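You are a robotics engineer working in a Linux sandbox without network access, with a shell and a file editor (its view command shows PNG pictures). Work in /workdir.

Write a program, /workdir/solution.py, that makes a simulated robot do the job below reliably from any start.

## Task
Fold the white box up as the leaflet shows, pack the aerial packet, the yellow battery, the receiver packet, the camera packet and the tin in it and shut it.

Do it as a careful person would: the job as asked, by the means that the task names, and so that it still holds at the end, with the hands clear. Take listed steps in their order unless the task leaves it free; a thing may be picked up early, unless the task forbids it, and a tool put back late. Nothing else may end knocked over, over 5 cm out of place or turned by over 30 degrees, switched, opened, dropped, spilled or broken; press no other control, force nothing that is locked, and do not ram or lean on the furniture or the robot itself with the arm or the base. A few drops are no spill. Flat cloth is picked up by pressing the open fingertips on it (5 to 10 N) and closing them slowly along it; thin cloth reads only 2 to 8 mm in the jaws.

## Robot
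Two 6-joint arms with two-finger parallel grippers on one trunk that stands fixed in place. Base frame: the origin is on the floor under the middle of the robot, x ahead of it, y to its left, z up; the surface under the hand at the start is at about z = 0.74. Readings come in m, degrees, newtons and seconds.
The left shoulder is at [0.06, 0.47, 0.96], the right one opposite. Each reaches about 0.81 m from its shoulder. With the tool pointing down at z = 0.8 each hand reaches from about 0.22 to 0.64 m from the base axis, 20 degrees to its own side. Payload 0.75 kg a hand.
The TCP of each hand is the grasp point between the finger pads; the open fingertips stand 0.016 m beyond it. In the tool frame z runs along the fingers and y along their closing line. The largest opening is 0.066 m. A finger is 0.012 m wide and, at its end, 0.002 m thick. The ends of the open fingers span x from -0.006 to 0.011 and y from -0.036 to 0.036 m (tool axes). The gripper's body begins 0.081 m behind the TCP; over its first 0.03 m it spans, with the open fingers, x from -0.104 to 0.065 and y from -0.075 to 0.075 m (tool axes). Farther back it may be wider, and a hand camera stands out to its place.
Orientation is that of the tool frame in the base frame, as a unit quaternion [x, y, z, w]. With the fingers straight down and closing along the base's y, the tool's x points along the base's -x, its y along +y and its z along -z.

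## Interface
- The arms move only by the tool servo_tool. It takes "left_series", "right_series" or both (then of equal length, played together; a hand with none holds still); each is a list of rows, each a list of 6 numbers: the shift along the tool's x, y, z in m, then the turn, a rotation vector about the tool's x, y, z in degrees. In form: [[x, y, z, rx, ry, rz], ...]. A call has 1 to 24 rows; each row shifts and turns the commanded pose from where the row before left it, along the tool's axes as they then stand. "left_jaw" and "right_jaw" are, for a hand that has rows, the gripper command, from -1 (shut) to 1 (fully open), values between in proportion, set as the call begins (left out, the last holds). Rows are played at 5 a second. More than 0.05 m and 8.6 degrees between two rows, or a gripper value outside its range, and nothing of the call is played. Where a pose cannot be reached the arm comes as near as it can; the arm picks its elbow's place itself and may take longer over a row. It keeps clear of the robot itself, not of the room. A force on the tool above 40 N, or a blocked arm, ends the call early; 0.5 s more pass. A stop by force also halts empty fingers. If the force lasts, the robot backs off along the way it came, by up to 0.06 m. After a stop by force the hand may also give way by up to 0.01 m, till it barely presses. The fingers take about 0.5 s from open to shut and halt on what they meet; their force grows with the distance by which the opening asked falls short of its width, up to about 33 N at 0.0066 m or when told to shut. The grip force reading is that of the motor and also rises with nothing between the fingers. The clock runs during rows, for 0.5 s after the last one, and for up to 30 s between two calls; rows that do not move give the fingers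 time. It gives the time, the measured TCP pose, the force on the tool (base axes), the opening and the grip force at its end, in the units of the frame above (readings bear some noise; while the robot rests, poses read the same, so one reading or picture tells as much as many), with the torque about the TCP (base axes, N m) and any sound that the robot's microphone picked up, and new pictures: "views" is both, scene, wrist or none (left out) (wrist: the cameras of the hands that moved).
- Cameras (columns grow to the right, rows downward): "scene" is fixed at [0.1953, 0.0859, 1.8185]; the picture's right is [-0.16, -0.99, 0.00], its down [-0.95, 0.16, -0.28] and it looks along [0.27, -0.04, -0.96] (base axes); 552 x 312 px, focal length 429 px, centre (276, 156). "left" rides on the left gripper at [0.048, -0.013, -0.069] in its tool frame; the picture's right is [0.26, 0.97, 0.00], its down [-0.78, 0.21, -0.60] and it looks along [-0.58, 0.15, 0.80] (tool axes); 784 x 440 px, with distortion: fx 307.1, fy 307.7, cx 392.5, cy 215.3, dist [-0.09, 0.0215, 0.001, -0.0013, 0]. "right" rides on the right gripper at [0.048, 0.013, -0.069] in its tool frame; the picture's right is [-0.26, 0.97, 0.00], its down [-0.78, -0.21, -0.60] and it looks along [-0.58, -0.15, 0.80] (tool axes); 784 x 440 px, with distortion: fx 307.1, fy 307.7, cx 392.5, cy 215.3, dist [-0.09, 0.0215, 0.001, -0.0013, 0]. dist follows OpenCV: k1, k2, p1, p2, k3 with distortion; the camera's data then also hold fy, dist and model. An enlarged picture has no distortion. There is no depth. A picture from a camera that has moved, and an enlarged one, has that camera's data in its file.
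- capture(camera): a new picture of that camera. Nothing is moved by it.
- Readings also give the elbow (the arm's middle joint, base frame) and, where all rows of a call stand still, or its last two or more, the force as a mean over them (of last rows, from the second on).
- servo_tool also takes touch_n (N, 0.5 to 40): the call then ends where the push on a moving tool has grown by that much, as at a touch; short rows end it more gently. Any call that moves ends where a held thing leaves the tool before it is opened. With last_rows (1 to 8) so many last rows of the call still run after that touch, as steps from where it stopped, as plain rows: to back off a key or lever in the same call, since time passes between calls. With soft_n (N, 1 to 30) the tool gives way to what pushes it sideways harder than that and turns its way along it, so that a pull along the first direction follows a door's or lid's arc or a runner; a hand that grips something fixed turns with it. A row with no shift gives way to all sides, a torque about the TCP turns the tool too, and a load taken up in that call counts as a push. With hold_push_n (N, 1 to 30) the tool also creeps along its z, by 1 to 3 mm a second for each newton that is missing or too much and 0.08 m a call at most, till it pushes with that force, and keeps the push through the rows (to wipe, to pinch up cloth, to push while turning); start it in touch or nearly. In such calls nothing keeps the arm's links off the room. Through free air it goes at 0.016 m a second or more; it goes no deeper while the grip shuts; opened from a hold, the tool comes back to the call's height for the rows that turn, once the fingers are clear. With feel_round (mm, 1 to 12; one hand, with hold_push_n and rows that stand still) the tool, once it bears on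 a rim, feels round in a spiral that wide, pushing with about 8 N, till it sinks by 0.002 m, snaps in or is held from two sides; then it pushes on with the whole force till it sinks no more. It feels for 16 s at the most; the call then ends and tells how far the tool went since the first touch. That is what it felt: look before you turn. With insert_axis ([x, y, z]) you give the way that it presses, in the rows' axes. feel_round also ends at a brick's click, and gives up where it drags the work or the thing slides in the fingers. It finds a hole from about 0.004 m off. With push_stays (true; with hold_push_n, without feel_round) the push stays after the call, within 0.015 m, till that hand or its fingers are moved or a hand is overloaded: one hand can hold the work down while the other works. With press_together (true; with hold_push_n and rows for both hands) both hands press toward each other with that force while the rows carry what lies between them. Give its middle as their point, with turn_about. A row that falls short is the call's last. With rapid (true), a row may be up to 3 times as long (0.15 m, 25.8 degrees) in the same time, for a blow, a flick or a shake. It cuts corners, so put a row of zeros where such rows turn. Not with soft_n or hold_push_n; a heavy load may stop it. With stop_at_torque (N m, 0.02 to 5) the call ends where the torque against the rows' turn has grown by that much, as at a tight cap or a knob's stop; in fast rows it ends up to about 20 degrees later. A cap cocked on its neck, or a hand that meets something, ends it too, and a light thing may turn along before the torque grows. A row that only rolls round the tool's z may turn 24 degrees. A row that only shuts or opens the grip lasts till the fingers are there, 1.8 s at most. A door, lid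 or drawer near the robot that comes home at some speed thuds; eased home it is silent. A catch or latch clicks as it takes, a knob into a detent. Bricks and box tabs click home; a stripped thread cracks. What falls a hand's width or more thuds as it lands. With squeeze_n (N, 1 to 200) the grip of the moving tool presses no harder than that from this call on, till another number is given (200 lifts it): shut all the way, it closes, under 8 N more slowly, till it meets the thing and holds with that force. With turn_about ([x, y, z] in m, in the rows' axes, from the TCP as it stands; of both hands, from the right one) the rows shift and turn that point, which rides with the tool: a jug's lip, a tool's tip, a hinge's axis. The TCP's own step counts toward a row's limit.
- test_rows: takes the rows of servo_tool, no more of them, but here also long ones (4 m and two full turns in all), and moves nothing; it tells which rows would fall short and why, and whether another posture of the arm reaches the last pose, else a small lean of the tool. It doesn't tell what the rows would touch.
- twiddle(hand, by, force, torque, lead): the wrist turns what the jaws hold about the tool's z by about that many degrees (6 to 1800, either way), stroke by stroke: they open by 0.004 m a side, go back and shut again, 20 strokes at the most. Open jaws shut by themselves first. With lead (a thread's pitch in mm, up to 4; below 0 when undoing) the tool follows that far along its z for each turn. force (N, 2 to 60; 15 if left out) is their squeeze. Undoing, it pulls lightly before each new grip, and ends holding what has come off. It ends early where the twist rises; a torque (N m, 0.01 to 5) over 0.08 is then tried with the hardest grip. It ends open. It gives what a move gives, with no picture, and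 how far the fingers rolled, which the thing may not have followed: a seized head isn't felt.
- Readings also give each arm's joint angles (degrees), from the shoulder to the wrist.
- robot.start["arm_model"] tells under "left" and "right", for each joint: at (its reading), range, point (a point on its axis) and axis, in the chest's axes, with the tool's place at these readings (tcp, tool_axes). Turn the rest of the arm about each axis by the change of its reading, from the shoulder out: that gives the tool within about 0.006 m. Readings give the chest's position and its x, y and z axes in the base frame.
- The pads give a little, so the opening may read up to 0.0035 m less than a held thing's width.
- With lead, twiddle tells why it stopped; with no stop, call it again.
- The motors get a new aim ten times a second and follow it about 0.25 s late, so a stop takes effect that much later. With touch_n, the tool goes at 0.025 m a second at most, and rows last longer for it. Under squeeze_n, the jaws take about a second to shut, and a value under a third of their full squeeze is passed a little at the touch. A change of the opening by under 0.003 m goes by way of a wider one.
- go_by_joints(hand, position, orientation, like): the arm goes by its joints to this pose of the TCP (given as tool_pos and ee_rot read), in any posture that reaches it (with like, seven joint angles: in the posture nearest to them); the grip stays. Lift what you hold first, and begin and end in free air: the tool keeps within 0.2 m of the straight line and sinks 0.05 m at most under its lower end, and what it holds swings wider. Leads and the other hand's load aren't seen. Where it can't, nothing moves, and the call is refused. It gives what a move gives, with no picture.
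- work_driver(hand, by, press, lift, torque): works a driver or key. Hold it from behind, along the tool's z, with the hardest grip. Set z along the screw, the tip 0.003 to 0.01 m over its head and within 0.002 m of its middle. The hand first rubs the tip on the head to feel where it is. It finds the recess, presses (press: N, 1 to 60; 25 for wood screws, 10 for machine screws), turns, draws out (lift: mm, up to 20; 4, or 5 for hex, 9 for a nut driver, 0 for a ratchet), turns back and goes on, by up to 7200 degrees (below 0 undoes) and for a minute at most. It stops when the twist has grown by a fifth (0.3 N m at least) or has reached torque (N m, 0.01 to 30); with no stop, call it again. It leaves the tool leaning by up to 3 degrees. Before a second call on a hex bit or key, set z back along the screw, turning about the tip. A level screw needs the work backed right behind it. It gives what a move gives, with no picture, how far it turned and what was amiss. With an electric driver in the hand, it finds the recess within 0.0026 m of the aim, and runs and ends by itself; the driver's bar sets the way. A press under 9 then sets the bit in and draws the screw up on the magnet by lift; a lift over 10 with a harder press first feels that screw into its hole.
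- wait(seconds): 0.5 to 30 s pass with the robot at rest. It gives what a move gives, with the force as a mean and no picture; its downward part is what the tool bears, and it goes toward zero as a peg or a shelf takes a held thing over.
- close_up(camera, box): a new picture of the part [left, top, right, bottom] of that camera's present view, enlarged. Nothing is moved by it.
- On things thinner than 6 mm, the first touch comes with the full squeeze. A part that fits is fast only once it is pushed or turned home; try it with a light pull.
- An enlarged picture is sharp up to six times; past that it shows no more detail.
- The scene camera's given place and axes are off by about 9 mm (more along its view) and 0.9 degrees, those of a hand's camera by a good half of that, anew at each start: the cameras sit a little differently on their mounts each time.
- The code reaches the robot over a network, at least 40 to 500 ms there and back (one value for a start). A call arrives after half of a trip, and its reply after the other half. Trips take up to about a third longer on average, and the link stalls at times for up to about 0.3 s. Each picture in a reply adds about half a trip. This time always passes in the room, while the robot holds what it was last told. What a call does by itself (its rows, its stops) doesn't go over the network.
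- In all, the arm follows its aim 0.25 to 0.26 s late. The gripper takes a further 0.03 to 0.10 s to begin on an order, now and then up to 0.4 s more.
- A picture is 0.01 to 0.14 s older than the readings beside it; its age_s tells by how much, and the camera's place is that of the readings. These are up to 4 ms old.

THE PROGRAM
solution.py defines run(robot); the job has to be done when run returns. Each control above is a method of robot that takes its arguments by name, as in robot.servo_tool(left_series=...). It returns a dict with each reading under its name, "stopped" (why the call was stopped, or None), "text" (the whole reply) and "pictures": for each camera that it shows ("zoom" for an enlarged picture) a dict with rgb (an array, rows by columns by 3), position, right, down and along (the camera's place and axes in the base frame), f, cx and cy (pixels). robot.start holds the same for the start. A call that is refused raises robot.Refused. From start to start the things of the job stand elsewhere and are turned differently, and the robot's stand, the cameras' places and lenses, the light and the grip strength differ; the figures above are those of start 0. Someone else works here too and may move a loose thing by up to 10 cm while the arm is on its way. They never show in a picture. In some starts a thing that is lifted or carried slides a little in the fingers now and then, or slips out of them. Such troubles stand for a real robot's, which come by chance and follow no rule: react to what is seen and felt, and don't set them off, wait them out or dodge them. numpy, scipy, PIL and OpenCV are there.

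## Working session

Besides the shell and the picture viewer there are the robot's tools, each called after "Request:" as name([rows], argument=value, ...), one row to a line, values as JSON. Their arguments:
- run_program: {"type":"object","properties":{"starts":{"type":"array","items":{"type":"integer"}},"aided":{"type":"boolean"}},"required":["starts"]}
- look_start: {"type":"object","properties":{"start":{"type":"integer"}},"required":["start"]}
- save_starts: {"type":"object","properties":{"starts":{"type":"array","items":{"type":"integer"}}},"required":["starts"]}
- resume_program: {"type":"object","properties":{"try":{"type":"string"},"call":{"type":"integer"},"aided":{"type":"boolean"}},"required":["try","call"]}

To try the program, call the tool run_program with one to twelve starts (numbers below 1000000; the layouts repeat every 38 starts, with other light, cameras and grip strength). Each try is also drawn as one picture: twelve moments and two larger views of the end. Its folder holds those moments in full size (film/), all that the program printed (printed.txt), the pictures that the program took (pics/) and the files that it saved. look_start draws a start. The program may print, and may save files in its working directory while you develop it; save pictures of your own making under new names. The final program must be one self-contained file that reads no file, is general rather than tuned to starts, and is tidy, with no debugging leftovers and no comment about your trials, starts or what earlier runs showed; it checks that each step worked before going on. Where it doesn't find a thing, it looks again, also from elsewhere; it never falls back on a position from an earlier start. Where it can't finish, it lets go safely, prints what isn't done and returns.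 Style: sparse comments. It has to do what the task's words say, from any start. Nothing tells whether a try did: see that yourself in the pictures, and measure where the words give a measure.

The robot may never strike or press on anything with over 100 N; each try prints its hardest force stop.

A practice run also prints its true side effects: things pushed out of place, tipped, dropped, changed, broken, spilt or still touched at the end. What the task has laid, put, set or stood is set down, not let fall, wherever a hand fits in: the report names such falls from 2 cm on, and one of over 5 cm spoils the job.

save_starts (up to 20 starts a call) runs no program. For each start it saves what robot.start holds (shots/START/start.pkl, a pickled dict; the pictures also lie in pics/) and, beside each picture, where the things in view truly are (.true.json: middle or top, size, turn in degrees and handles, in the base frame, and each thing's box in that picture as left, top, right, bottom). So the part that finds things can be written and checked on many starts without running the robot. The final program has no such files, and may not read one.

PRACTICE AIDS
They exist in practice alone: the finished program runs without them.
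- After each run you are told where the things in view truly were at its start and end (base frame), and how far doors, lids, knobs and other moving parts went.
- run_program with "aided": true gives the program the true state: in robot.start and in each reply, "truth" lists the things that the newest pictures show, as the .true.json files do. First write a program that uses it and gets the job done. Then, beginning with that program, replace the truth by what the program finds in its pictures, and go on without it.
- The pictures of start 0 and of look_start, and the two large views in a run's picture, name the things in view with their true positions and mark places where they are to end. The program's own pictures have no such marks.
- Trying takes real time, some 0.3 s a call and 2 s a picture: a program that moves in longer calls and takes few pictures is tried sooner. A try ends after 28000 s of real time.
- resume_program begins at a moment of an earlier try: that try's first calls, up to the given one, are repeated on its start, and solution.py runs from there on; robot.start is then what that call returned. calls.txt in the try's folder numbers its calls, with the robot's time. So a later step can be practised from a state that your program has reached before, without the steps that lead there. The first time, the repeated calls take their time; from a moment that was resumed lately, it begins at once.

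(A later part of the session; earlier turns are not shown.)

```bash
cd /workdir && cat core.py box.py
```

```text
import itertools
import math
import numpy as np
import cv2
from scipy.optimize import least_squares
from scipy.spatial.transform import Rotation

TABLE = 0.74
SIGN = {'left': -1.0, 'right': 1.0}
SHOULDER = {'left': np.array([0.06, 0.47, 0.96]), 'right': np.array([0.06, -0.47, 0.96])}
LIMITS = np.array([[-175, 175], [-104, 70], [2, 178], [-175, 175], [-105, 126], [-175, 175]], float)
UPPER, FORE, WRIST = np.array([0.0595, 0.0, 0.3]), 0.3, 0.1997
TIP = np.array([0.003, 0.0, 0.016])
OPEN = 66


class Trouble(Exception):
    pass


# ---------------------------------------------------------------- geometry

def sin(a):
    return math.sin(math.radians(a))


def cos(a):
    return math.cos(math.radians(a))


def ry(a):
    return np.array([[cos(a), 0, sin(a)], [0, 1, 0], [-sin(a), 0, cos(a)]])


def rz(a):
    return np.array([[cos(a), -sin(a), 0], [sin(a), cos(a), 0], [0, 0, 1]])


def rexp(v):
    return cv2.Rodrigues(np.asarray(v, float))[0]


def rlog(R):
    return Rotation.from_matrix(R).as_rotvec()


def unit(v):
    v = np.asarray(v, float)
    return v / np.linalg.norm(v)


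def wrap(a):
    return (a + 180) % 360 - 180


def azimuth(v):
    return math.degrees(math.atan2(v[1], v[0]))


def frame(z, x):
    z = unit(z)
    x = unit(x - z * np.dot(x, z))
    return np.column_stack([x, np.cross(z, x), z])


def pointing(toward, tilt):
    """A tool that points down and, by tilt, toward an azimuth; it closes across that, with its camera below."""
    return rz(toward) @ ry(180 - tilt)


def links(side, q):
    s = SIGN[side]
    R = rz(s * q[0]) @ ry(q[1])
    elbow = SHOULDER[side] + R @ UPPER
    R = R @ ry(q[2])
    wrist = elbow + FORE * R[:, 2]
    R = R @ rz(s * q[3]) @ ry(q[4]) @ rz(s * q[5])
    return elbow, wrist, wrist + WRIST * R[:, 2], R


def forward(side, q):
    return links(side, q)[2:]


def inverse(side, pose, near=None):
    p, R = pose[:2]
    s = SIGN[side]
    w = p - WRIST * R[:, 2] - SHOULDER[side]
    a, off = math.hypot(UPPER[0], UPPER[2]), math.atan2(UPPER[0], UPPER[2])
    d = np.linalg.norm(w)
    if d > a + FORE - 0.002 or d < 0.1:
        return None
    q0 = math.degrees(math.atan2(w[1], w[0]))
    q1 = math.degrees(math.atan2(math.hypot(w[0], w[1]), w[2]) - math.acos((d * d + a * a - FORE ** 2) / (2 * a * d)) - off)
    q2 = math.degrees(math.acos((d * d - a * a - FORE ** 2) / (2 * a * FORE)) + off)
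    M = (rz(q0) @ ry(q1 + q2)).T @ R
    q3 = math.degrees(math.atan2(M[1, 2], M[0, 2]))
    q4 = math.degrees(math.acos(min(1.0, max(-1.0, M[2, 2]))))
    q5 = math.degrees(math.atan2(M[2, 1], -M[2, 0]))
    q = np.array([s * q0, q1, q2, s * q3, q4, s * q5])
    if near is None:
        return q
    both = [q, q * [1, 1, 1, 1, -1, 1] + [0, 0, 0, 180, 0, 180]]
    both = [near + wrap(c - near) for c in both]
    return min(both, key=lambda c: abs(c - near)[3:].sum())


def jacobian(side, q):
    p, R = forward(side, q)
    J = np.zeros((6, 6))
    for i, e in enumerate(np.eye(6)):
        p1, R1 = forward(side, q + 0.01 * e)
        J[:, i] = np.r_[p1 - p, rlog(R1 @ R.T)] / math.radians(0.01)
    return J


def blend(a, b, t):
    return a[0] + t * (b[0] - a[0]), a[1] @ rexp(t * rlog(a[1].T @ b[1]))


def gap(a, b):
    return np.linalg.norm(a[0] - b[0]), math.degrees(np.linalg.norm(rlog(a[1].T @ b[1])))


def hull(side, pose, width):
    """Balls (x, y, z, radius) that cover a hand and its forearm."""
    balls = [(0, y, -0.098, 0.03) for y in (-0.046, 0, 0.046)]
    balls += [(-0.076, 0, -0.105, 0.033), (-0.04, 0, -0.11, 0.026), (0.05, 0.013 * SIGN[side], -0.075, 0.018),
              (0, 0, -0.14, 0.042), (0, 0, -0.2, 0.05)]
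    for s in (-1, 1):
        balls += [(0.002, s * (width / 2 + y), z, r) for y, z, r in
                  ((0.001, 0.011, 0.006), (0.002, -0.002, 0.008), (0.004, -0.02, 0.011), (0.007, -0.045, 0.016), (0.009, -0.07, 0.021))]
    balls = np.array(balls)
    balls[:, :3] = balls[:, :3] @ pose[1].T + pose[0]
    q = inverse(side, pose)
    if q is None:
        return balls
    elbow, wrist = links(side, q)[:2]
    return np.vstack([balls] + [np.r_[wrist + t * (elbow - wrist), 0.045] for t in (0.2, 0.4, 0.6)])


def clearance(a, b):
    return (np.linalg.norm(a[:, None, :3] - b[None, :, :3], axis=2) - a[:, None, 3] - b[None, :, 3]).min()


# ---------------------------------------------------------------- arms

REST = {side: (np.array([0.36, -0.27 * s, 0.95]), np.diag([-1.0, 1, -1])) for side, s in SIGN.items()}


class Arm:
    """One arm: its readings, its commanded pose and a model of the give and play in its joints."""

    STIFFNESS = np.array([140.0, 265.0, 230.0, 40.0, 54.0, 20.0])
    FRICTION = np.array([0.5, 4.0, 1.8, 0.15, 0.2, 0.2])

    def __init__(self, side, reading):
        self.side = side
        self.offset, self.heading = np.zeros(6), np.zeros(6)
        self.read(reading)
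        self.halt()

    def read(self, r):
        s = self.side
        self.told = np.array(r[s + '_tool_pos']), Rotation.from_quat(r[s + '_ee_rot']).as_matrix()
        self.joints = np.delete(np.array(r[s + '_joint angles'], float), 2)
        self.force, self.moment = np.array(r[s + '_ft_force']), np.array(r[s + '_moment'])
        self.width = r[s + '_width']

    @property
    def q(self):
        return self.joints + self.offset

    @property
    def pose(self):
        return forward(self.side, self.q)

    def halt(self):
        self.command, self.goal, self.load = self.told, self.pose, np.zeros(3)

    def correct(self, offset):
        """Takes on new joint offsets; the goal stays the place that the arm was sent to."""
        q = inverse(self.side, self.goal, self.q)
        self.goal = forward(self.side, (self.q if q is None else q) + offset - self.offset)
        self.offset = offset

    def levers(self, q, point=TIP):
        """The joints' torques for each newton at a point of the tool."""
        J = jacobian(self.side, q)
        return J[:3].T + np.cross(J[3:].T, forward(self.side, q)[1] @ point)

    def feel(self, point=TIP):
        """The force on a point of the tool, trusting most the joints that have least friction."""
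        torques = jacobian(self.side, self.joints).T @ np.r_[self.force, self.moment]
        return np.linalg.lstsq(self.levers(self.joints, point) / self.FRICTION[:, None], torques / self.FRICTION, rcond=None)[0]

    def lag(self, q, heading):
        """Where the joints come to rest relative to their command."""
        elbow, wrist, tcp, _ = links(self.side, q)
        out = rz(SIGN[self.side] * q[0])[:, 0]
        r1, r2, r3 = (elbow - SHOULDER[self.side]) @ out, (wrist - elbow) @ out, (tcp - wrist) @ out
        load1, load2 = 2.07 * r1 + 1.26 * r2 + 0.44 * r3, 1.26 * r2 + 0.44 * r3
        rising = np.array([-0.13, 0.6 * load1 - 0.3, -0.2, 0, -0.2, 0])
        falling = np.array([0.2, 3.2 * load1 - 0.3, 0.15 + 1.5 * load2, 0, 0.2, 0])
        lag = np.where(heading > 0, rising, np.where(heading < 0, falling, (rising + falling) / 2))
        if abs(q[4]) < 10:
            lag[4] = 0
        return lag

    def aim(self, q, heading, load=None):
        give = 0 if load is None else np.degrees(self.levers(q) @ load / self.STIFFNESS)
        return forward(self.side, q - self.offset - self.lag(q, heading) + give)

    def anchor(self):
        """After a move through free air the readings tell where the command stands."""
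        self.command = self.aim(self.q, self.heading)

    def commands(self, steps):
        """For each wanted pose and push: a command that takes up the play (or None), and the command that gets there."""
        last = inverse(self.side, self.goal, self.q)
        last = self.q if last is None else last
        out, q = [], last if self.load.any() else self.q
        for p, R, load in steps:
            want = inverse(self.side, (p, R), last)
            if want is None:
                raise Trouble('a pose is out of reach')
            moves = abs(want - q) > 0.08
            heading = np.where(moves, np.sign(want - q), self.heading)
            turned = (heading != self.heading)[1:3].any()
            out.append((self.aim(last, heading, self.load) if turned else None, self.aim(want, heading, load)))
            q, last, self.heading, self.load = np.where(moves, want, q), want, heading, load
        return out


class Rig:
    """Both arms behind one move call."""

    def __init__(self, robot):
        self.robot = robot
        self.arms = {s: Arm(s, robot.start) for s in SIGN}
        self.clicks = 0

    def take(self, reply):
        for arm in self.arms.values():
            arm.read(reply)
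        self.clicks += sum(line.count('click') for line in reply['text'].split('\n') if 'heard' in line)
        return reply

    def halt(self):
        for arm in self.arms.values():
            arm.halt()

    def wait(self, seconds):
        self.take(self.robot.wait(seconds=seconds))

    def jump(self, arm, pose):
        q = inverse(arm.side, pose)
        if q is None:
            raise Trouble('a pose is out of reach')
        aim = arm.aim(q, np.zeros(6))
        try:
            reply = self.take(self.robot.go_by_joints(hand=arm.side, position=aim[0].tolist(), like=np.insert(q, 2, 0).tolist(),
                                                      orientation=Rotation.from_matrix(aim[1]).as_quat().tolist()))
        except self.robot.Refused as refusal:
            raise Trouble(refusal) from None
        if reply['stopped']:
            self.halt()
            raise Trouble(reply['stopped'])
        arm.command, arm.goal, arm.heading, arm.load = aim, pose[:2], np.zeros(6), np.zeros(3)

    def room(self, arm, poses):
        """The least distance from the other hand on a way by joints through these poses."""
        other = next(a for a in self.arms.values() if a is not arm)
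        still = hull(other.side, other.pose, other.width)
        stops = [arm.q] + [inverse(arm.side, pose) for pose in poses]
        if any(q is None for q in stops):
            return -1
        return min(clearance(hull(arm.side, forward(arm.side, q), arm.width), still)
                   for a, b in zip(stops, stops[1:]) for q in np.linspace(a, b, 12))

    def travel(self, arm, pose):
        """Goes through free air to a pose, round the other hand if need be."""
        aside = np.array([0, -0.13 * SIGN[arm.side], 0.03])
        out, back = (arm.goal[0] + aside, arm.goal[1]), (pose[0] + aside, pose[1])
        ways = [[pose], [out, back, pose], [out, REST[arm.side], back, pose], [REST[arm.side], pose]]
        enough = min(0.025, self.room(arm, [arm.pose]), -1 if inverse(arm.side, pose) is None else self.apart(arm, pose)) - 0.003
        for stop in next((w for w in ways if self.room(arm, w) >= enough), max(ways, key=lambda w: self.room(arm, w))):
            self.jump(arm, stop)

    def apart(self, arm, pose):
        other = next(a for a in self.arms.values() if a is not arm)
        return clearance(hull(arm.side, pose, arm.width), hull(other.side, other.pose, other.width))

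    def move(self, paths, step=0.035, turn=7.0, jaws=None, rest=0, free=True, **options):
        """Leads each arm through its poses, which may end with a force to exert. Returns why it was stopped, or None."""
        paths = {a: [(*p, np.zeros(3))[:3] for p in (path if isinstance(path, list) else [path])] for a, path in paths.items()}
        fine = {a: [] for a in paths}
        at = {a: (*a.goal, a.load) for a in paths}
        for k in range(max(len(p) for p in paths.values())):
            to = {a: p[min(k, len(p) - 1)] for a, p in paths.items()}
            sizes = [np.r_[gap(at[a], to[a]), np.linalg.norm(to[a][2] - at[a][2])] / (step, turn, 5) for a in paths]
            n = max(1, math.ceil(np.max(sizes) - 1e-6))
            for a in paths:
                fine[a] += [(*blend(at[a], to[a], t), (1 - t) * at[a][2] + t * to[a][2]) for t in np.arange(1, n + 1) / n]
            at = to
        planned = {a: a.commands(fine[a]) for a in paths}
        series = {a: [a.command] for a in paths}
        for k in range(len(next(iter(fine.values())))):
            if any(planned[a][k][0] is not None for a in paths):
                self.extend(series, {a: planned[a][k][0] or series[a][-1] for a in paths})
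            self.extend(series, {a: planned[a][k][1] for a in paths})
        rows = {a: [[float(v) for v in np.r_[u[1].T @ (w[0] - u[0]), np.degrees(rlog(u[1].T @ w[1]))]]
                    for u, w in zip(s, s[1:])] + [[0.0] * 6] * rest for a, s in series.items()}
        for a, width in (jaws or {}).items():
            options[a.side + '_jaw'] = float(np.clip(2 * width / OPEN - 1, -1, 1))
        for i in range(0, len(next(iter(rows.values()))), 24):
            chunk = {a.side + '_series': r[i:i + 24] for a, r in rows.items()}
            reply = self.take(self.robot.servo_tool(**chunk, **options))
            short = 'out of reach' in reply['text']
            if reply['stopped'] or short:
                for a in self.arms.values() if reply['stopped'] else paths:
                    a.halt()
                return reply['stopped'] or [line for line in reply['text'].split('\n') if 'out of reach' in line][0]
        for a in paths:
            a.command, a.goal = series[a][-1], at[a][:2]
            if free and not a.load.any():
                a.anchor()
        return None

    @staticmethod
    def extend(series, to):
        n = max(1, *(math.ceil(max(np.divide(gap(s[-1], to[a]), (0.049, 8.4)))) for a, s in series.items()))
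        for a, s in series.items():
            last = s[-1]
            s += [blend(last, to[a], (i + 1) / n) for i in range(n)]
from core import *

# ---------------------------------------------------------------- the box
# Its frame: origin under the middle of the floor, y toward the lid, z up; millimetres.

CARD = 3.0
X, Y, Z = np.eye(3)


def both(half):
    return half + [(-x, y) for x, y in half[::-1]]


def blank():
    """Each panel: its parent, a point of its crease, its outward direction and its outline in the flat."""
    panels = {
        'floor': (None, None, None, both([(101.5, -81.7), (101.5, 81.6)])),
        'front': ('floor', (0, -81.7), -Y, both([(103.1, -81.7), (103.1, -129.6)])),
        'rim': ('front', (0, -129.6), -Y, both([(99, -129.6), (98.6, -136.5)])),
        'inner': ('rim', (0, -136.5), -Y, both([(98.6, -136.5), (96, -182.7), (73.4, -182.7), (71.5, -185.6),
                                                (40.5, -185.6), (38.7, -182.7)])),
        'back': ('floor', (0, 81.6), Y, both([(101.9, 81.6), (101.9, 129.6)])),
        'lid': ('back', (0, 129.6), Y, both([(97.9, 129.6), (97.9, 282.6)])),
        'flap': ('lid', (0, 282.6), Y, both([(92.7, 282.6), (80.8, 322.8)]))}
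    for s, name in ((-1, 'near'), (1, 'far')):
        for part, parent, crease, out, outline in (
                ('side', 'floor', (101.5, 0), s * X, [(101.5, -78.3), (149.7, -78.3), (149.7, 78.3), (101.5, 78.3)]),
                ('front ear', name + ' side', (0, -78.3), -Y,
                 [(105.1, -78.3), (105.1, -138.4), (138, -138.4), (147.8, -118.5), (147.8, -78.3)]),
                ('back ear', name + ' side', (0, 78.3), Y,
                 [(105.1, 78.3), (105.1, 133.7), (138, 133.7), (147.8, 113.6), (147.8, 78.3)]),
                ('wing', 'lid', (97.1, 0), s * X, [(97.1, 136.6), (105.6, 138), (113.1, 142.6), (120.8, 151.2),
                                                  (129.1, 164.1), (137.4, 180.1), (137.4, 260.8), (97.1, 276.6)])):
            panels[name + ' ' + part] = (parent, (s * crease[0], crease[1]), out, [(s * x, y) for x, y in outline])
    return panels


PANELS = blank()


def spin(axis, angle):
    return rexp(unit(axis) * math.radians(angle))


def panel_frame(name, angles):
    """Turn and shift that take a panel from the flat blank to its folded place."""
    parent, crease, out, _ = PANELS[name]
    if parent is None:
        return np.eye(3), np.zeros(3)
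    R, p = panel_frame(parent, angles)
    Q = spin(np.cross(out, Z), angles[name])
    pivot = np.array([*crease, CARD / 2])
    return R @ Q, p + R @ (pivot - Q @ pivot)
```

```bash
cd /workdir && cat eye.py
```

```text
from box import *

# ---------------------------------------------------------------- seeing

# Colours as log(red / green) and log(green / blue), counted from the table's.
COLOURS = {'table': (0, 0), 'tape': (0.1, 0.07), 'white': (-0.2, -0.3), 'slate': (-0.42, -0.5),
           'aerial packet': (0.75, -0.3), 'yellow battery': (-0.05, 0.65), 'receiver packet': (0.32, 0.33),
           'camera packet': (-0.62, -0.78), 'tin': (-1.05, 0.25)}


class View:
    """A hand camera's picture and its lens. Poses of cameras are in millimetres."""

    def __init__(self, picture, arm):
        self.side, self.joints, self.width = arm.side, arm.joints, arm.width
        self.soft = cv2.GaussianBlur(picture['rgb'].astype(np.float32), (0, 0), 0.7)
        self.focal = np.array([picture['f'], picture.get('fy', picture['f'])])
        self.centre = np.array([picture['cx'], picture['cy']]) - 0.5
        self.dist = np.array(picture.get('dist', np.zeros(5)), float)
        self.open = np.ones(self.soft.shape[:2], np.uint8)

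    def project(self, points, pose):
        d = (points - pose[0]) @ pose[1]
        x, y = np.moveaxis(d[..., :2] / np.maximum(d[..., 2:], 1e-3), -1, 0)
        k1, k2, p1, p2, _ = self.dist
        r = np.minimum(x * x + y * y, 4)
        g = 1 + k1 * r + k2 * r * r
        bent = np.stack([x * g + 2 * p1 * x * y + p2 * (r + 2 * x * x), y * g + p1 * (r + 2 * y * y) + 2 * p2 * x * y], -1)
        return self.centre + self.focal * bent

    def on_level(self, pixel, pose, height):
        K = np.array([[self.focal[0], 0, self.centre[0]], [0, self.focal[1], self.centre[1]], [0, 0, 1]])
        ray = pose[1] @ np.r_[cv2.undistortPoints(np.array([[pixel]], float), K, self.dist)[0, 0], 1]
        return pose[0] + ray * (height - pose[0][2]) / ray[2]

    def mask_fingers(self, mount):
        for s in (-1, 1):
            corners = [(x, s * (self.width * 500 + y), 17 - d) for d in np.linspace(0, 75, 16)
                       for x in (-3 - 0.37 * d, 9 + 0.22 * d) for y in (0.1 * min(d, 35) - 1, 3 + 0.46 * d)]
            outline = np.clip(self.project(np.array(corners), mount), -3000, 3000).astype(np.int32)
            cv2.fillConvexPoly(self.open, cv2.convexHull(outline), 0)
        self.open = cv2.erode(self.open, np.ones((7, 7), np.uint8), borderValue=0)

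    @staticmethod
    def sample(image, pixels):
        at = np.clip(np.round(pixels), 0, np.array(image.shape[1::-1]) - 1).astype(int)
        return image[at[..., 1], at[..., 0]]

    def shows(self, pixels):
        return self.sample(self.open, pixels) > 0

    def chroma(self):
        return -np.diff(np.log(self.soft + 10), axis=2)

    def table_colour(self):
        """The chroma of the brown that prevails in the picture."""
        chroma = self.chroma()
        return np.median(chroma[(chroma > [0.08, 0.15]).all(2) & (self.soft[..., 0] > 50)], axis=0)

    def masks(self, tint):
        chroma = self.chroma() - tint
        nearest = np.argmin([np.square(chroma - np.float32(c)).sum(2) for c in COLOURS.values()], axis=0)
        masks = {name: (nearest == i) & (self.soft.max(2) > 20) for i, name in enumerate(COLOURS)}
        masks['table'] |= masks['tape']
        masks['white'] &= self.soft[..., 2] > 1.1 * np.median(self.soft[..., 2][masks['table']])
        return masks

    def across(self, points, along, out, pose):
        """Pixels of edge points, the unit normals there, and how a point's shift moves it along its normal."""
        uv = self.project(points, pose)
        slopes = np.stack([self.project(points + 0.05 * e, pose) - uv for e in np.eye(3)], -1) / 0.05
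        t = np.einsum('nij,nj->ni', slopes, along)
        n = np.c_[t[:, 1], -t[:, 0]] / (np.linalg.norm(t, axis=1)[:, None] + 1e-9)
        n *= np.sign(np.einsum('ni,nij,nj->n', n, slopes, out))[:, None]
        return uv, n, np.einsum('ni,nij->nj', n, slopes)

    def profiles(self, uv, n, reach):
        at = (uv[:, None] + np.arange(-reach, reach + 1)[None, :, None] * n[:, None]).astype(np.float32)
        return cv2.remap(self.soft, at[..., 0], at[..., 1], cv2.INTER_LINEAR, borderMode=cv2.BORDER_REPLICATE)


def peak(score, slope):
    """Per row: the best column, refined on the slope and counted from the middle, and its score."""
    i = np.arange(len(score))
    k = np.clip(score.argmax(1), 2, score.shape[1] - 3)
    k = k - 1 + np.stack([slope[i, k + d] for d in (-1, 0, 1)], 1).argmax(1)
    a, b, c = (slope[i, k + d] for d in (-1, 0, 1))
    return k - score.shape[1] // 2 + np.clip(0.5 * (a - c) / np.minimum(a - 2 * b + c, -1e-6), -1, 1), score.max(1)


def solve(J, miss, weight, prior, offset):
    """One step of weighted least squares against a prior's precision; also the covariance that is left."""
    cover = np.linalg.inv(J.T @ (J * weight[:, None]) + prior)
    return cover @ (J.T @ (weight * miss) - prior @ offset), cover


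def given_mount(side):
    s = SIGN[side]
    return np.array([47.8, 12.7 * s, -68.8]), frame([-0.5767, -0.1532 * s, 0.8025], np.array([-0.2562 * s, 0.9666, 0]))


def find_mount(view):
    """The hand camera's pose in the tool frame, from the outline of the fingers, after the number of points that fit it."""
    given, width = given_mount(view.side), view.width
    points, along, out = [], [], []
    for y in (-1, 1):
        for start, way, length, normal in (((-0.4, 0, 15.8), (1, 0, 0), 7, Z), ((-2.6, 0.2, 13.8), (-0.37, 0.1, -1), 20, -X),
                                           ((8.9, 3.4, 11.8), (0.2, 0.455, -1), 18, X)):
            way = np.array(way) * [1, y, 1]
            points += [np.multiply(start, [1, y, 1]) + [0, y * width * 500, 0] + t * way for t in np.linspace(0, length, 8)]
            along += [way] * 8
            out += [normal] * 8
    points, along, out = np.array(points), np.array(along), np.array(out)
    best, prior = (0, given), np.diag(np.array([5, 4, 6, 0.003, 0.003, 0.005]) ** -2)
    for guess in ((0, 0, 0), (6, 0, 0), (-6, 0, 0), (0, 0, 8), (0, 0, -8)):
        x = np.r_[guess, 0.0, 0, 0]
        for reach in (35, 25, 15, 10, 6, 4, 4):
            pose = given[0] + x[:3], rexp(x[3:]) @ given[1]
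            uv, n, g = view.across(points, along, out, pose)
            grey = view.profiles(uv, n, reach + 2).mean(2)
            miss, score = peak(np.log((grey[:, 4:] + 12) / (grey[:, :-4] + 12)), grey[:, 3:-1] - grey[:, 1:-3])
            J, loose = np.c_[-g, np.cross(g, points - pose[0])], max(0.4, reach / 4 - 1)
            x += solve(J, miss, (score > 0.3) / (loose ** 2 + miss ** 2), prior, x)[0]
        hits = ((score > 0.3) & (abs(miss) < 0.8)).sum()
        best = max(best, (hits, (given[0] + x[:3], rexp(x[3:]) @ given[1])), key=lambda c: c[0])
    return best


def cut_edges():
    """Points along the blank's cut edges: panel number, place, direction and outward normal."""
    shapes = {name: np.array(panel[3], np.float32) for name, panel in PANELS.items()}
    rows = []
    for i, (name, shape) in enumerate(shapes.items()):
        joined = [shapes[k] for k in PANELS if PANELS[k][0] == name or PANELS[name][0] == k]
        for a, b in zip(shape.astype(float), np.roll(shape, -1, 0).astype(float)):
            length = np.linalg.norm(b - a)
            t = (b - a) / length
            n = np.array([t[1], -t[0]])
            n *= -cv2.pointPolygonTest(shape, tuple((a + b) / 2 + 0.5 * n), False)
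            count = int(length / 5)
            for k in range(count if length > 8 else 0):
                p = a + t * (2 + (length - 4) * (k + 0.5) / count)
                if all(cv2.pointPolygonTest(other, tuple(p + 0.5 * n), True) < -0.7 for other in joined):
                    rows.append([i, *p, 0, *t, 0, *n, 0])
    rows += [[0, s * x, y, 0, 1, 0, 0, 0, out, 0] for s in (-1, 1) for x in range(42, 72, 7) for y, out in ((-77.7, 1), (-73, -1))]
    rows += [[0, s * x, -75.3, 0, 0, 1, 0, s * out, 0, 0] for s in (-1, 1) for x, out in ((37.6, 1), (74.4, -1))]
    rows = np.array(rows)
    return rows[:, 0].astype(int), rows[:, 1:4], rows[:, 4:7], rows[:, 7:]


NAMES = list(PANELS)
EDGES = cut_edges()


def carried(name):
    """The panels that turn with this one."""
    return [name] + [k for child in NAMES if PANELS[child][0] == name for k in carried(child)]


def among(owner, names):
    return np.isin(owner, [NAMES.index(k) for name in names for k in carried(name)])


def outline_masks():
    masks = np.zeros((len(NAMES), 540, 320), np.uint8)
    for mask, name in zip(masks, NAMES):
        cv2.fillPoly(mask, [np.round(np.array(PANELS[name][3]) + [160, 200]).astype(np.int32)], 1)
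    return masks


MASKS = outline_masks()


def hidden(points, eye, frames, owner=None):
    """Which points lie behind a panel, seen from the eye."""
    covered = np.zeros(len(points), bool)
    for i, (R, p) in enumerate(frames):
        a, b = (eye - p) @ R, (points - p) @ R
        for face in (0.2, CARD - 0.2):
            t = (face - a[2]) / (b[:, 2] - a[2] + 1e-9)
            hit = np.clip(np.round(a[:2] + t[:, None] * (b[:, :2] - a[:2]) + [160, 200]), 0, [319, 539]).astype(int)
            covered |= (t > 0) & (t < 0.995) & (MASKS[i, hit[:, 1], hit[:, 0]] > 0) & (owner != i)
    return covered


class Edges:
    """The points of the box's cut edges that a camera should see, for given crease angles."""

    def __init__(self, view, pose, angles, balls, skip=()):
        self.view, self.pose, self.frames = view, pose, [panel_frame(name, angles) for name in NAMES]
        owner, flat, along, out = EDGES
        R, p = (np.array([f[k] for f in self.frames])[owner] for k in (0, 1))
        points = np.einsum('nij,nj->ni', R, flat) + p
        facing = ((pose[0] - points) * R[:, :, 2]).sum(1) - CARD / 2
        facing /= np.linalg.norm(points - pose[0], axis=1)
        points += CARD * (facing > -0.12)[:, None] * R[:, :, 2]
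        out = np.where(abs(facing[:, None]) < 0.12, -Z, out)
        sight = points - pose[0]
        far = np.linalg.norm(sight, axis=1)
        shown = (sight @ pose[1][:, 2] > 0.45 * far) & view.shows(view.project(points, pose)) & ~among(owner, skip)
        shown &= ~hidden(points, pose[0], self.frames, owner) & ~behind(points, pose[0], balls)
        self.points, self.owner = points[shown], owner[shown]
        along, out = (np.einsum('nij,nj->ni', R[shown], v[shown]) for v in (along, out))
        self.pixels, self.normals, self.slopes = view.across(self.points, along, out, pose)

    def jacobian(self, moves, names):
        """How the points move across their edges with the camera's moves and with these creases."""
        J = [np.c_[-self.slopes, np.cross(self.slopes, self.points - self.pose[0])] @ moves]
        for name in names:
            R, p = self.frames[NAMES.index(name)]
            axis, pivot = R @ np.cross(PANELS[name][2], Z), R @ [*PANELS[name][1], CARD / 2] + p
            J.append(np.radians((np.cross(axis, self.points - pivot) * self.slopes).sum(1) * among(self.owner, [name]))[:, None])
        return np.hstack(J)

    def measure(self, loose):
        """How far across each edge white card meets brown, and whether it does."""
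        reach = int(2.2 * loose.max()) + 1
        v = self.view.profiles(self.pixels, self.normals, reach + 3) + 6
        blue, brown = v[..., 2], np.log(v[..., 0] / v[..., 2])
        outer = np.maximum(brown[:, 6:], brown[:, 5:-1])
        slope = (blue[:, 2:-4] - blue[:, 4:-2]) / (blue[:, :-6] + blue[:, 6:])
        edge = (outer - brown[:, :-6] > 0.2) & (blue[:, :-6] > 45) & (blue[:, :-6] > 1.25 * blue[:, 5:-1]) & (v[:, 5:-1, 0] > 40)
        near = np.exp(-0.125 * (np.arange(-reach, reach + 1) / loose[:, None]) ** 2)
        miss, score = peak(np.where(edge & (near > 0.5), np.minimum(slope, 0.25), 0) * near, slope)
        return miss, score > 0.05

    def support(self, loose=2.5):
        """How well the picture bears these edges out; here a sharp step of any kind counts for something."""
        if len(self.points) < 8:
            return 0
        miss, found = self.measure(np.full(len(self.points), loose))
        v = np.log(self.view.profiles(self.pixels, self.normals, 5)[..., 2] + 12)
        step = (abs(v[:, 2:] - v[:, :-2]) * np.exp(-0.5 * (np.arange(-4, 5) / loose) ** 2)).max(1)
        sharp = np.clip((step - 0.08) / 0.15, 0, 1) * (self.points[:, 2] > 8)
        return (np.maximum(found * np.exp(-0.5 * (miss / loose) ** 2), 0.7 * sharp) - 0.3).sum()


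class Fit:
    """Fits the box's edges to a picture.

    place(x) is the camera's pose in the box frame after a change x of some unknowns, whose covariance is cover;
    doubt gives the spread of each crease angle that is to be found as well; guess is a camera pose to begin from."""

    def __init__(self, view, place, cover, angles, doubt, balls, guess=None, skip=()):
        self.angles, self.free = dict(angles), list(doubt)
        n = len(cover)
        before = np.diag(np.r_[np.zeros(n), np.square([doubt[k] for k in self.free])])
        before[:n, :n] = cover
        prior, x = np.linalg.inv(before), np.zeros(len(before))
        self.share, self.count, self.good = 0, 0, False
        for scale in (() if guess is None else (None,) * 3) + (1, 1, 0.7, 0.5, 0.3, 0.2, 0.1, 0.05, 0, 0):
            self.pose = place(x[:n])
            if scale in (None, 1):
                moves = np.array([np.r_[p - self.pose[0], rlog(R @ self.pose[1].T)]
                                  for p, R in map(place, x[:n] + np.eye(n) * 0.01)]).T / 0.01
            self.edges = edges = Edges(view, self.pose, self.angles, balls, skip)
            if len(edges.points) < 8:
                return
            J = edges.jacobian(moves, self.free)
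            if scale is None:
                miss = ((view.project(edges.points, guess) - edges.pixels) * edges.normals).sum(1)
                x += solve(J, miss, np.full(len(J), 0.002), prior, x)[0]
                continue
            spread = np.sqrt(((J @ before) * J).sum(1))
            loose = np.hypot(np.minimum(scale * spread, 20 if guess is None else 10 * scale), 1.5)
            miss, found = edges.measure(loose)
            step = np.zeros(len(x))
            for _ in range(4):
                step, after = solve(J, miss, 0.3 * found / ((0.45 * loose) ** 2 + (miss - J @ step) ** 2), prior, x)
            x += step
            self.angles.update({k: angles[k] + v for k, v in zip(self.free, x[n:])})
        self.hits = found & (abs(miss - J @ step) < 1.5)
        self.share, self.count = self.hits.mean(), self.hits.sum()
        self.good = self.share > 0.3 and self.count > 10
        self.change, self.cover = x[:n], after[:n, :n]


def behind(points, eye, balls):
    """Which points lie behind one of the balls, seen from the eye."""
    sight, centres = points - eye, balls[:, :3] - eye
    t = np.clip(sight @ centres.T / np.square(sight).sum(1)[:, None], 0, 1)
    return (np.linalg.norm(t[..., None] * sight[:, None] - centres, axis=2) < balls[:, 3]).any(1)


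CELL = 4
GRID = np.stack(np.meshgrid(np.arange(0, 900, CELL), np.arange(-700, 700, CELL), [TABLE * 1000], indexing='ij'), -1)[:, :, 0]
WITHIN = (abs(GRID[..., 0] - 400) < 180) & (abs(GRID[..., 1]) < 280)


def from_above(view, pose, mask):
    """A mask of the picture, laid on the table."""
    pixels = view.project(GRID, pose)
    return view.sample(mask, pixels) & view.shows(pixels) & ((GRID - pose[0]) @ pose[1][:, 2] > 0)


def outlines(angles):
    """Each panel's corners in the box frame."""
    frames = {name: panel_frame(name, angles) for name in NAMES}
    return {name: np.array([(x, y, CARD / 2) for x, y in PANELS[name][3]]) @ R.T + p for name, (R, p) in frames.items()}


def match_outline(white, brown, shapes, eye, centre, yaws):
    """The place and turn at which the shapes, seen from the eye, part white from brown best."""
    best, half = (-np.inf, None), 90
    signed = white.astype(np.float32) - brown
    for yaw in yaws:
        mask = np.zeros((2 * half + 1,) * 2, np.float32)
        for shape in shapes:
            corners = shape @ rz(yaw).T + centre
            corners = eye + (corners - eye) * ((centre[2] - eye[2]) / (corners[:, 2] - eye[2]))[:, None]
            cv2.fillPoly(mask, [np.round((corners - centre)[:, 1::-1] / CELL + half).astype(np.int32)], 1)
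        score = cv2.filter2D(signed, -1, mask - cv2.GaussianBlur(mask, (0, 0), 4), borderType=cv2.BORDER_CONSTANT)
        score -= cv2.filter2D(brown.astype(np.float32), -1, 0.05 * mask, borderType=cv2.BORDER_CONSTANT)
        i = np.unravel_index(np.where(WITHIN, score, -np.inf).argmax(), score.shape)
        best = max(best, (score[i], np.r_[GRID[i][:2], yaw]), key=lambda c: c[0])
    return best[1]


SIZES = {'aerial packet': (96, 24, 22), 'yellow battery': (64, 30, 21), 'receiver packet': (54, 38, 20),
         'camera packet': (48, 36, 22), 'tin': (43, 43, 22)}
BEARINGS = np.array([(cos(a), sin(a)) for a in range(0, 360, 15)])


class Thing:
    """One of the things to pack: its middle (mm, base frame), the turn of its length, and its size as it lies."""

    def __init__(self, name, centre, yaw, size):
        self.name, self.centre, self.yaw, self.size = name, np.array(centre, float), yaw, np.array(size, float)
        self.round = name == 'tin' and size[0] == size[1]

    def corners(self):
        flat = BEARINGS if self.round else [(1, 1), (-1, 1), (-1, -1), (1, -1)]
        return np.array([(x, y, z) for z in (-1, 1) for x, y in flat]) * self.size / 2 @ rz(self.yaw).T + self.centre

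    def edges(self):
        top = np.split(self.corners(), 2)[1]
        return top if self.round else np.linspace(top, np.roll(top, 1, 0), 10)[1:].reshape(-1, 3)

    def covers(self, point):
        return (abs((point - self.centre) @ rz(self.yaw))[:2] < self.size[:2] / 2).all()


def fit_thing(name, view, pose, outline, level):
    """The thing whose outline comes nearest to a patch of its colour, and the misfit in millimetres."""
    length, width, height = SIZES[name]
    extent = (outline @ BEARINGS.T).max(0)
    best = (np.inf, None)
    for handicap, size in ((0, (length, width, height)), (0.7, (length, height, width))):
        middle = view.on_level(outline.mean(0), pose, level + size[2] / 2)
        scale = (middle - pose[0]) @ pose[1][:, 2] / view.focal[0]

        def misses(x):
            corners = Thing(name, middle + [x[0], x[1], 0], x[2], size).corners()
            return np.r_[((view.project(corners, pose) @ BEARINGS.T).max(0) + x[3] - extent) * scale, x[3] * scale]

        def evenness(yaw):
            miss = misses([0, 0, yaw, 0])[:-1]
            return np.square(miss + np.roll(miss, len(miss) // 2)).sum()

        found = least_squares(misses, [0, 0, min(range(0, 180, 12), key=evenness), 0], diff_step=0.01, max_nfev=20)
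        thing = Thing(name, middle + [*found.x[:2], 0], found.x[2], size)
        best = min(best, (handicap + math.sqrt(np.square(found.fun).mean()), thing), key=lambda c: c[0])
    return best


class World:
    """What is known of the arms' joint offsets, the box's place and angles, and the things around it."""

    PARTS = {'left': slice(0, 6), 'right': slice(6, 12)}

    def __init__(self, rig):
        self.rig = rig
        self.state = np.r_[np.zeros(12), 400, 0, 0]
        self.cover = np.diag(np.square([0.7, 0.7, 0.7, 2.5, 2, 2.5] * 2 + [1, 1, 1]))
        self.angles = dict.fromkeys(NAMES, 0.0)
        self.mirror = np.eye(3)
        self.mounts, self.clearest, self.tints, self.things = {}, {}, {}, {}

    @property
    def place(self):
        return self.state[12:]

    @property
    def origin(self):
        return np.r_[self.place[:2], TABLE * 1000]

    @property
    def R(self):
        return rz(self.place[2]) @ self.mirror

    def to_base(self, points):
        return self.origin + np.asarray(points, float) @ self.R.T

    def to_box(self, points):
        return (points - self.origin) @ self.R

    def loosen(self, shift, turn):
        """The box may have moved by about so many millimetres and degrees."""
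        self.cover[12:, 12:] += np.diag(np.square([shift, shift, turn]))

    def camera(self, view, state=None):
        p, R = forward(view.side, view.joints + (self.state if state is None else state)[self.PARTS[view.side]])
        mount = self.mounts[view.side]
        return p * 1000 + R @ mount[0], R @ mount[1]

    def in_box(self, pose, place):
        turn = self.mirror @ rz(place[2]).T
        return turn @ (pose[0] - [*place[:2], TABLE * 1000]), turn @ pose[1]

    def fit(self, view, doubt=None, angles=None, guess=None, skip=()):
        def place(x):
            state = self.state + x[:15]
            p, R = self.camera(view, state)
            return self.in_box((p + x[15:18], rexp(np.radians(x[18:])) @ R), state[12:])

        cover = np.diag(np.square([0] * 15 + [0.7] * 3 + [0.25] * 3))
        cover[:15, :15] = self.cover
        return Fit(view, place, cover, {**self.angles, **(angles or {})}, doubt or {}, self.other_hand(view), guess, skip)

    def other_hand(self, view):
        return np.c_[self.to_box(1000 * view.balls[:, :3]), 1000 * view.balls[:, 3]]

    def scan(self, view, options):
        """The fit for the best of some options for crease angles; those near what was expected count a little more."""
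        def surprise(angles):
            return 0.08 * sum(abs(angles[name] - self.angles[name]) for name in names)

        names, balls = list(options[0]), self.other_hand(view)
        fixed = self.fit(view, skip=names)
        if fixed.count < 30:
            fixed = self.fit(view, dict.fromkeys(names, 4))
        options = options + [{name: self.angles[name] for name in names}]
        best = sorted(options, key=lambda o: surprise(o) - Edges(view, fixed.pose, {**self.angles, **o}, balls).support())[:3]
        fits = [self.fit(view, dict.fromkeys(names, 3), option, fixed.pose) for option in best]
        return max(fits, key=lambda fit: fit.edges.support(1.5) - surprise(fit.angles))

    def accept(self, fit):
        self.state, self.cover = self.state + fit.change[:15], fit.cover[:15, :15]
        self.angles.update(fit.angles)
        for side, arm in self.rig.arms.items():
            arm.correct(self.state[self.PARTS[side]])

    def search(self, view):
        """Where the box seems to lie in a wide view, whatever was thought before."""
        pose, masks = self.camera(view), view.masks(self.tints[view.side])
        shapes = [shape @ self.mirror for shape in outlines(self.angles).values()]
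        white, brown = (from_above(view, pose, masks[k]) for k in ('white', 'table'))
        rough = match_outline(white, brown, shapes, pose[0], self.origin, range(-90, 90, 6))
        return match_outline(white, brown, shapes, pose[0], np.r_[rough[:2], TABLE * 1000], rough[2] + np.arange(-4, 5, 2))

    def footprint(self, place, margin):
        """The cells of the table within a margin of the box, if it lay at this place."""
        mask = np.ones(GRID.shape[:2], np.uint8)
        for shape in outlines(self.angles).values():
            corners = (shape @ (rz(place[2]) @ self.mirror).T)[:, :2] + place[:2] - GRID[0, 0, :2]
            cv2.fillPoly(mask, [np.round(corners[:, ::-1] / CELL).astype(np.int32)], 0)
        return cv2.distanceTransform(mask, cv2.DIST_L2, 5) * CELL < margin

    def leaflet_foot(self, view):
        """Points (base frame) of the near edge of what is white behind the flat blank."""
        white = from_above(view, self.camera(view), view.masks(self.tints[view.side])['white'])
        white &= ~self.footprint(self.place, 18) & (GRID[..., 0] > 470) & (abs(GRID[..., 1]) < 450)
        white = cv2.morphologyEx(white.astype(np.uint8), cv2.MORPH_OPEN, np.ones((3, 3), np.uint8))
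        _, labels, stats, _ = cv2.connectedComponentsWithStats(white)
        white = (white > 0) & (stats[labels, cv2.CC_STAT_AREA] > 150)
        columns = np.flatnonzero(white.any(0))
        return GRID[white.argmax(0)[columns], columns, :2]

    def spot_things(self, view):
        """The things that show whole in a picture."""
        pose, masks, seen = self.camera(view), view.masks(self.tints[view.side]), {}
        for name in SIZES:
            mask = cv2.morphologyEx(masks[name].astype(np.uint8), cv2.MORPH_OPEN, np.ones((2, 2), np.uint8), anchor=(0, 0))
            mask = masks[name] & (cv2.dilate(mask, np.ones((3, 3), np.uint8)) > 0)
            count, labels, stats, _ = cv2.connectedComponentsWithStats(cv2.dilate(mask.astype(np.uint8), np.ones((5, 5), np.uint8)))
            fits = []
            for i in 1 + np.argsort(-stats[1:, cv2.CC_STAT_AREA])[:3]:
                outline = cv2.convexHull(np.argwhere(mask & (labels == i))[:, ::-1].astype(np.int32))[:, 0].astype(float)
                if cv2.contourArea(outline.astype(np.float32)) > 150 and view.shows(outline).all():
                    x, y, _ = self.to_box(view.on_level(outline.mean(0), pose, TABLE * 1000 + 12))
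                    fits.append(fit_thing(name, view, pose, outline, TABLE * 1000 + CARD * (abs(x) < 100 and -80 < y < 280)))
            fits = [f for f in fits if min(np.linalg.norm(f[1].centre - 1000 * p) for p in SHOULDER.values()) < 800]
            misfit, thing = min(fits, key=lambda c: c[0], default=(np.inf, None))
            if misfit < 2.6:
                seen[name] = thing
        return seen
```

```bash
cd /workdir && cat hand.py
```

```text
from eye import *

# ---------------------------------------------------------------- the hands at the box

def shovel(out, lean, tilt, along):
    """A tool that closes across an edge; it leans outward by lean and points along the edge by tilt."""
    return spin(np.cross(Z, out), lean) @ pointing(azimuth(along), tilt)


def within_reach(side, pose):
    q = inverse(side, pose)
    return q is not None and q[2] > 38 and (q > LIMITS[:, 0] + 4).all() and (q < LIMITS[:, 1] - 4).all()


def drawn_in(side, pose):
    """The pose, or the nearest one toward the shoulder that the arm reaches."""
    inward = unit((SHOULDER[side] - pose[0]) * [1, 1, 0])
    poses = ((pose[0] + d * inward, pose[1]) for d in np.arange(0, 0.2, 0.005))
    return next((p for p in poses if within_reach(side, p)), pose)


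def choices(ranges):
    return [dict(zip(ranges, values)) for values in itertools.product(*ranges.values())]


class Bench:
    """Both hands at work. Places (mm), turns and forces are in the box frame unless called base."""

    def __init__(self, robot):
        self.rig = Rig(robot)
        self.world = World(self.rig)
        self.holder, self.held, self.wanted, self.down = None, None, 0, 0
        self.leaflet = np.zeros((0, 2))

    def arm(self, end):
        """The arm at the lid's end (1) or at the front end (-1)."""
        return self.rig.arms['left' if end * self.world.mirror[1, 1] > 0 else 'right']

    def corner(self, R, facing, width):
        """In the tool frame: the shut fingertips, or the lowest corner of the pad that faces this way."""
        if facing is None:
            return TIP
        side = -np.sign(R[:, 1] @ self.world.R @ facing)
        return TIP + [0.005 * np.clip(-10 * R[2, 0], -1, 1), side * width / 2000, 0]

    def pose(self, point, R, facing=None, width=OPEN, load=(0, 0, 0)):
        R = self.world.R @ R @ self.world.mirror
        return self.world.to_base(point) / 1000 - R @ self.corner(R, facing, width), R, self.world.R @ load

    def where(self, arm, facing=None):
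        p, R = arm.pose
        return self.world.to_box(1000 * (p + R @ self.corner(R, facing, 1000 * arm.width)))

    def felt(self, arm):
        return arm.feel() @ self.world.R

    def move(self, paths, brace=None, **options):
        """A move, while the holding hand pushes sideways by brace. Card that leaves the jaws is no reason to stop."""
        paths = {a: path if isinstance(path, list) else [path] for a, path in paths.items()}
        for _ in range(4):
            if self.holder:
                load = self.world.R @ ((0, 0, 0) if brace is None else brace) - self.down * Z
                paths[self.holder] = [(*self.held, load)]
            stop = self.rig.move(paths, **options)
            if stop is None:
                missing = self.wanted - self.holder.feel()[2] if self.holder else 0
                self.down = np.clip(self.down + 0.6 * missing * (not -5 < missing < 3), 5, 40)
                return
            if 'left the tool' not in stop:
                break
            paths = {a: path[int(np.argmin([gap(a.pose, p)[0] for p in path])):] for a, path in paths.items()}
        raise Trouble(stop)

    def press(self, paths, **options):
        self.move(paths, **{'step': 0.008, 'free': False, **options})

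    def rise(self, arm, height=130):
        short = TABLE + height / 1000 - arm.goal[0][2]
        if short > 0.01:
            self.move({arm: drawn_in(arm.side, (arm.goal[0] + short * Z, arm.goal[1]))})

    def travel(self, arm, pose, width=None):
        self.rise(arm, 100)
        self.rig.travel(arm, pose)
        if width is not None and abs(1000 * arm.width - width) > 2:
            self.move({arm: pose}, jaws={arm: width}, rest=2)

    def park(self, *arms):
        for arm in arms:
            if arm is self.holder:
                self.let_go()
            if gap(arm.goal, REST[arm.side])[0] > 0.01:
                self.travel(arm, REST[arm.side])

    def hold(self, arm, point, R, force=22):
        """Holds the box down with shut fingertips."""
        self.wanted = force
        if self.holder is not arm or np.linalg.norm(self.where(arm)[:2] - point) > 9:
            self.park(*(a for a in self.rig.arms.values() if a is not arm))
            self.let_go()
            self.travel(arm, self.pose([*point, 120], R), 0)
            self.move({arm: [self.pose([*point, z], R) for z in (40, 11)]}, step=0.02)
            self.holder, self.held, self.down = arm, self.pose([*point, 5], R)[:2], 0.55 * force
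        for _ in range(7):
            self.press({})
            if arm.feel()[2] > force - 3:
                return
        raise Trouble('the card was not felt under the holding hand')

    def let_go(self):
        if self.holder:
            arm, self.holder = self.holder, None
            self.move({arm: [self.held, (self.held[0] + 0.1 * Z, self.held[1])]}, step=0.02)

    def retreat(self):
        """Takes both hands off whatever they touch, backward along the fingers and up; the holding hand last."""
        for arm in sorted(self.rig.arms.values(), key=lambda a: a is self.holder):
            p, R = arm.pose
            if p[2] < TABLE + 0.12:
                self.rig.move({arm: (p, R)}, jaws={arm: 1000 * arm.width + 10 * (arm is not self.holder)}, rest=2)
                back = p - 0.04 * R[:, 2]
                self.rig.move({arm: [(back, R), drawn_in(arm.side, (np.r_[back[:2], max(back[2], TABLE + 0.14)], R))]}, step=0.015)
        self.holder = None

    # ------------------------------------------------------------ looking

    def shoot(self, arm):
        self.rig.wait(0.6)
        view = View(self.rig.robot.capture(camera=arm.side)['pictures'][arm.side], arm)
        other = next(a for a in self.rig.arms.values() if a is not arm)
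        view.balls = hull(other.side, other.pose, other.width)
        view.mask_fingers(self.world.mounts.get(arm.side) or given_mount(arm.side))
        return view

    def gaze(self, arm, target, distance, turn, sight=21):
        """The pose from which a point (base frame) shows above the open fingers; turn(more) leans more to reach farther."""
        eye = (self.world.mounts.get(arm.side) or given_mount(arm.side))[0]
        for more in range(0, 40, 4):
            R = turn(more)
            pose = (target - R @ (eye + distance * ry(-sight) @ Z)) / 1000, R
            if within_reach(arm.side, pose):
                return pose
        raise Trouble('no place to look from')

    def bearing(self, arm, point):
        return azimuth(point / 1000 - SHOULDER[arm.side])

    def wide_view(self, arm, target):
        inward = SIGN[arm.side] * X
        self.travel(arm, self.gaze(arm, np.r_[target, 1000 * TABLE], 430, lambda more: spin(inward, 4 + more) @ pointing(0, -14)), OPEN)
        return self.shoot(arm)

    def top_view(self, end, target, distance=240):
        arm, toward = self.arm(end), azimuth(self.world.R @ Y * -end)
        self.travel(arm, self.gaze(arm, self.world.to_base(target), distance, lambda more: pointing(toward, more), 15), OPEN)
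        return self.shoot(arm)

    def track(self, view, options=None, moved=(2, 0.7)):
        """Updates the box's place, and picks among options for its angles, from a picture; False if it does not fit."""
        self.world.loosen(*moved)
        fit = self.world.scan(view, options) if options else self.world.fit(view)
        if fit.good:
            self.world.accept(fit)
        return fit.good

    def look(self, arm, options=None):
        if not self.track(self.shoot(arm), options):
            raise Trouble('the box is not where it was')

    def find_box(self, arm, mirrors=None):
        """Searches the table for the box; returns the picture that showed it."""
        world = self.world
        self.park(*(a for a in self.rig.arms.values() if a is not arm))
        for x, y in ((400, 0), (340, 90), (460, 40)):
            view = self.wide_view(arm, (x, -y * SIGN[arm.side]))
            self.adjust_camera(view)
            fits, before = [], (world.state.copy(), world.cover.copy())
            for mirror in mirrors or [world.mirror]:
                world.mirror = mirror
                place = world.search(view)
                world.state[12:] = place
                world.loosen(60, 20)
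                fits.append((world.fit(view, guess=world.in_box(world.camera(view), place)), mirror, place))
                world.state, world.cover = before[0].copy(), before[1].copy()
            fit, world.mirror, place = max(fits, key=lambda c: c[0].count * c[0].share)
            if fit.good and fit.count > 50:
                world.state[12:] = place
                world.accept(fit)
                return view
        raise Trouble('the box was not found')

    def adjust_camera(self, view):
        """Learns the table's colour and, from the clearest picture of the fingers, how the camera sits."""
        world = self.world
        if view.side not in world.tints:
            world.tints[view.side], world.clearest[view.side] = view.table_colour(), 0
            world.mounts[view.side] = given_mount(view.side)
        clearness, mount = find_mount(view)
        if clearness > world.clearest[view.side]:
            world.clearest[view.side], world.mounts[view.side] = clearness, mount

    def calibrate(self):
        """Finds the flat blank and the leaflet, and learns from them where the hands truly are."""
        world, arms, wide = self.world, list(self.rig.arms.values()), []
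        self.move({arm: arm.goal for arm in arms}, jaws=dict.fromkeys(arms, OPEN), rest=2)
        for arm in arms[::-1]:
            state, cover = world.state.copy(), world.cover.copy()
            views = [self.find_box(arm, None if wide else [np.diag([1.0, m, 1]) for m in (1, -1)])]
            end = 1 if arm is self.arm(1) else -1
            for across, height, tilt in ((0, 150, 8), (-45, 80, 20), (50, 70, 10)):
                point = np.array([across, 60 + 125 * end, height], float)
                point += max(0, 300 - world.to_base(point)[0]) * X
                self.travel(arm, drawn_in(arm.side, self.pose(point, pointing(-90 * end, tilt))))
                views.append(self.shoot(arm))
                self.adjust_camera(views[-1])
                if not self.track(views[-1], moved=(0, 0)):
                    views = [self.find_box(arm)]
            if world.clearest[arm.side] < 36:
                raise Trouble('the fingers do not show in their camera')
            # With the camera's seat settled, the pictures are fitted anew.
            guesses = [world.in_box(world.camera(view), world.place) for view in views]
            world.state[:12], world.cover = state[:12], cover
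            if wide and np.linalg.norm(world.place - state[12:]) < 30:
                world.state[12:] = state[12:]
            else:
                world.loosen(60, 20)
            for fit in (world.fit(view, guess=guess) for view, guess in zip(views, guesses)):
                if fit.good:
                    world.accept(fit)
            wide.append(views[0])
        self.leaflet = np.vstack([world.leaflet_foot(view) for view in wide])

    def survey(self, end, target, options=None):
        """Measures the box's place, and the angles of some creases, from above."""
        for distance in (240, 300):
            if self.track(self.top_view(end, target, distance), options, (3, 1)):
                return
            self.find_box(self.arm(end))
        raise Trouble('the folds could not be made out')

    # ------------------------------------------------------------ sliding the box

    def home(self, x=398):
        return np.array([x, -67 * self.world.mirror[1, 1], 0])

    def room_behind(self, points, margin):
        """How far from the robot the box may lie before these points of it come near the leaflet."""
        points = np.asarray(points, float)[:, :2] @ self.world.mirror[:2, :2] + self.home(0)[:2]
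        apart = self.leaflet[:, None] - points
        return apart[..., 0][abs(apart[..., 1]) < margin + 10].min(initial=1000) - margin

    def station(self, near, far, along=(0, 0)):
        """Has the box lie square and where the fingers can work from -near to far across it, at these places along it."""
        card = np.vstack([np.linspace(shape, np.roll(shape, 1, 0), 8).reshape(-1, 3) for shape in outlines(self.world.angles).values()])
        work = [(far, y) for y in np.linspace(*along, 12)]
        most = min(558 - far, 420, self.room_behind(work, 28), self.room_behind(card, 5))
        least = min(238 + near, most - 14)
        goal = self.home(np.clip(398, least + 7, most - 7))
        for attempt in range(7):
            x, y, yaw = self.world.place
            slack = max(0, attempt - 3)
            if least - 2 * slack <= x <= most + 2 * slack and abs(y - goal[1]) < 11 + 2 * slack and abs(yaw) < 3 + slack:
                return
            self.slide(goal)
        raise Trouble('the box could not be slid into place')

    def slide(self, goal):
        """Drags the box by two fingertips, as far apart as its flat parts allow."""
        world, spots = self.world, {}
        self.let_go()
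        for end, y, wide in ((1, *((302, 55) if world.angles['flap'] < 6 else (245, 45))),
                             (-1, *((-160, 65) if world.angles['front'] < 6 else (-15, 0)))):
            arm = self.arm(end)
            point = np.array([np.clip(385 - world.to_base([0, y, 0])[0], -wide, wide), y, 0])
            spots[arm] = point, pointing(self.bearing(arm, world.to_base(point)), 10) if wide else pointing(azimuth(world.R @ -Y), -20)

        def poses(place, height, pushes):
            turn = rz(place[2]) @ world.mirror
            return {arm: ((np.r_[place[:2], 1000 * TABLE + height] + turn @ point) / 1000 - R @ TIP, R, -pushes[arm] * Z)
                    for arm, (point, R) in spots.items()}

        start, pushes = world.place.copy(), dict.fromkeys(spots, 0.0)
        for arm, pose in poses(start, 100, pushes).items():
            self.travel(arm, pose, 0)
        self.move(poses(start, 12, pushes), step=0.02)
        pushes = dict.fromkeys(spots, 5.0)
        steps = 2 + int(np.linalg.norm((goal - start) * [1, 1, 4]) / 18)
        for t in np.r_[0, np.linspace(0, 1, steps)]:
            self.press(poses(start + t * (goal - start), 4, pushes), step=0.006)
            for arm in spots:
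                pushes[arm] += np.clip(0.5 * (9 - arm.feel()[2]), -5, 3)
        self.press(poses(goal, 4, pushes), step=0.006)
        self.move(poses(goal, 100, dict.fromkeys(spots, 0.0)), step=0.02)
        world.state[12:] = goal
        world.loosen(*(0.15 * np.array([np.linalg.norm((goal - start) * [1, 1, 3]), abs(goal - start)[2]]) + [4, 1]))
        self.park(self.arm(1))
        if not self.track(self.top_view(-1, [0, -60, 0], 280)):
            self.find_box(self.arm(-1))
```

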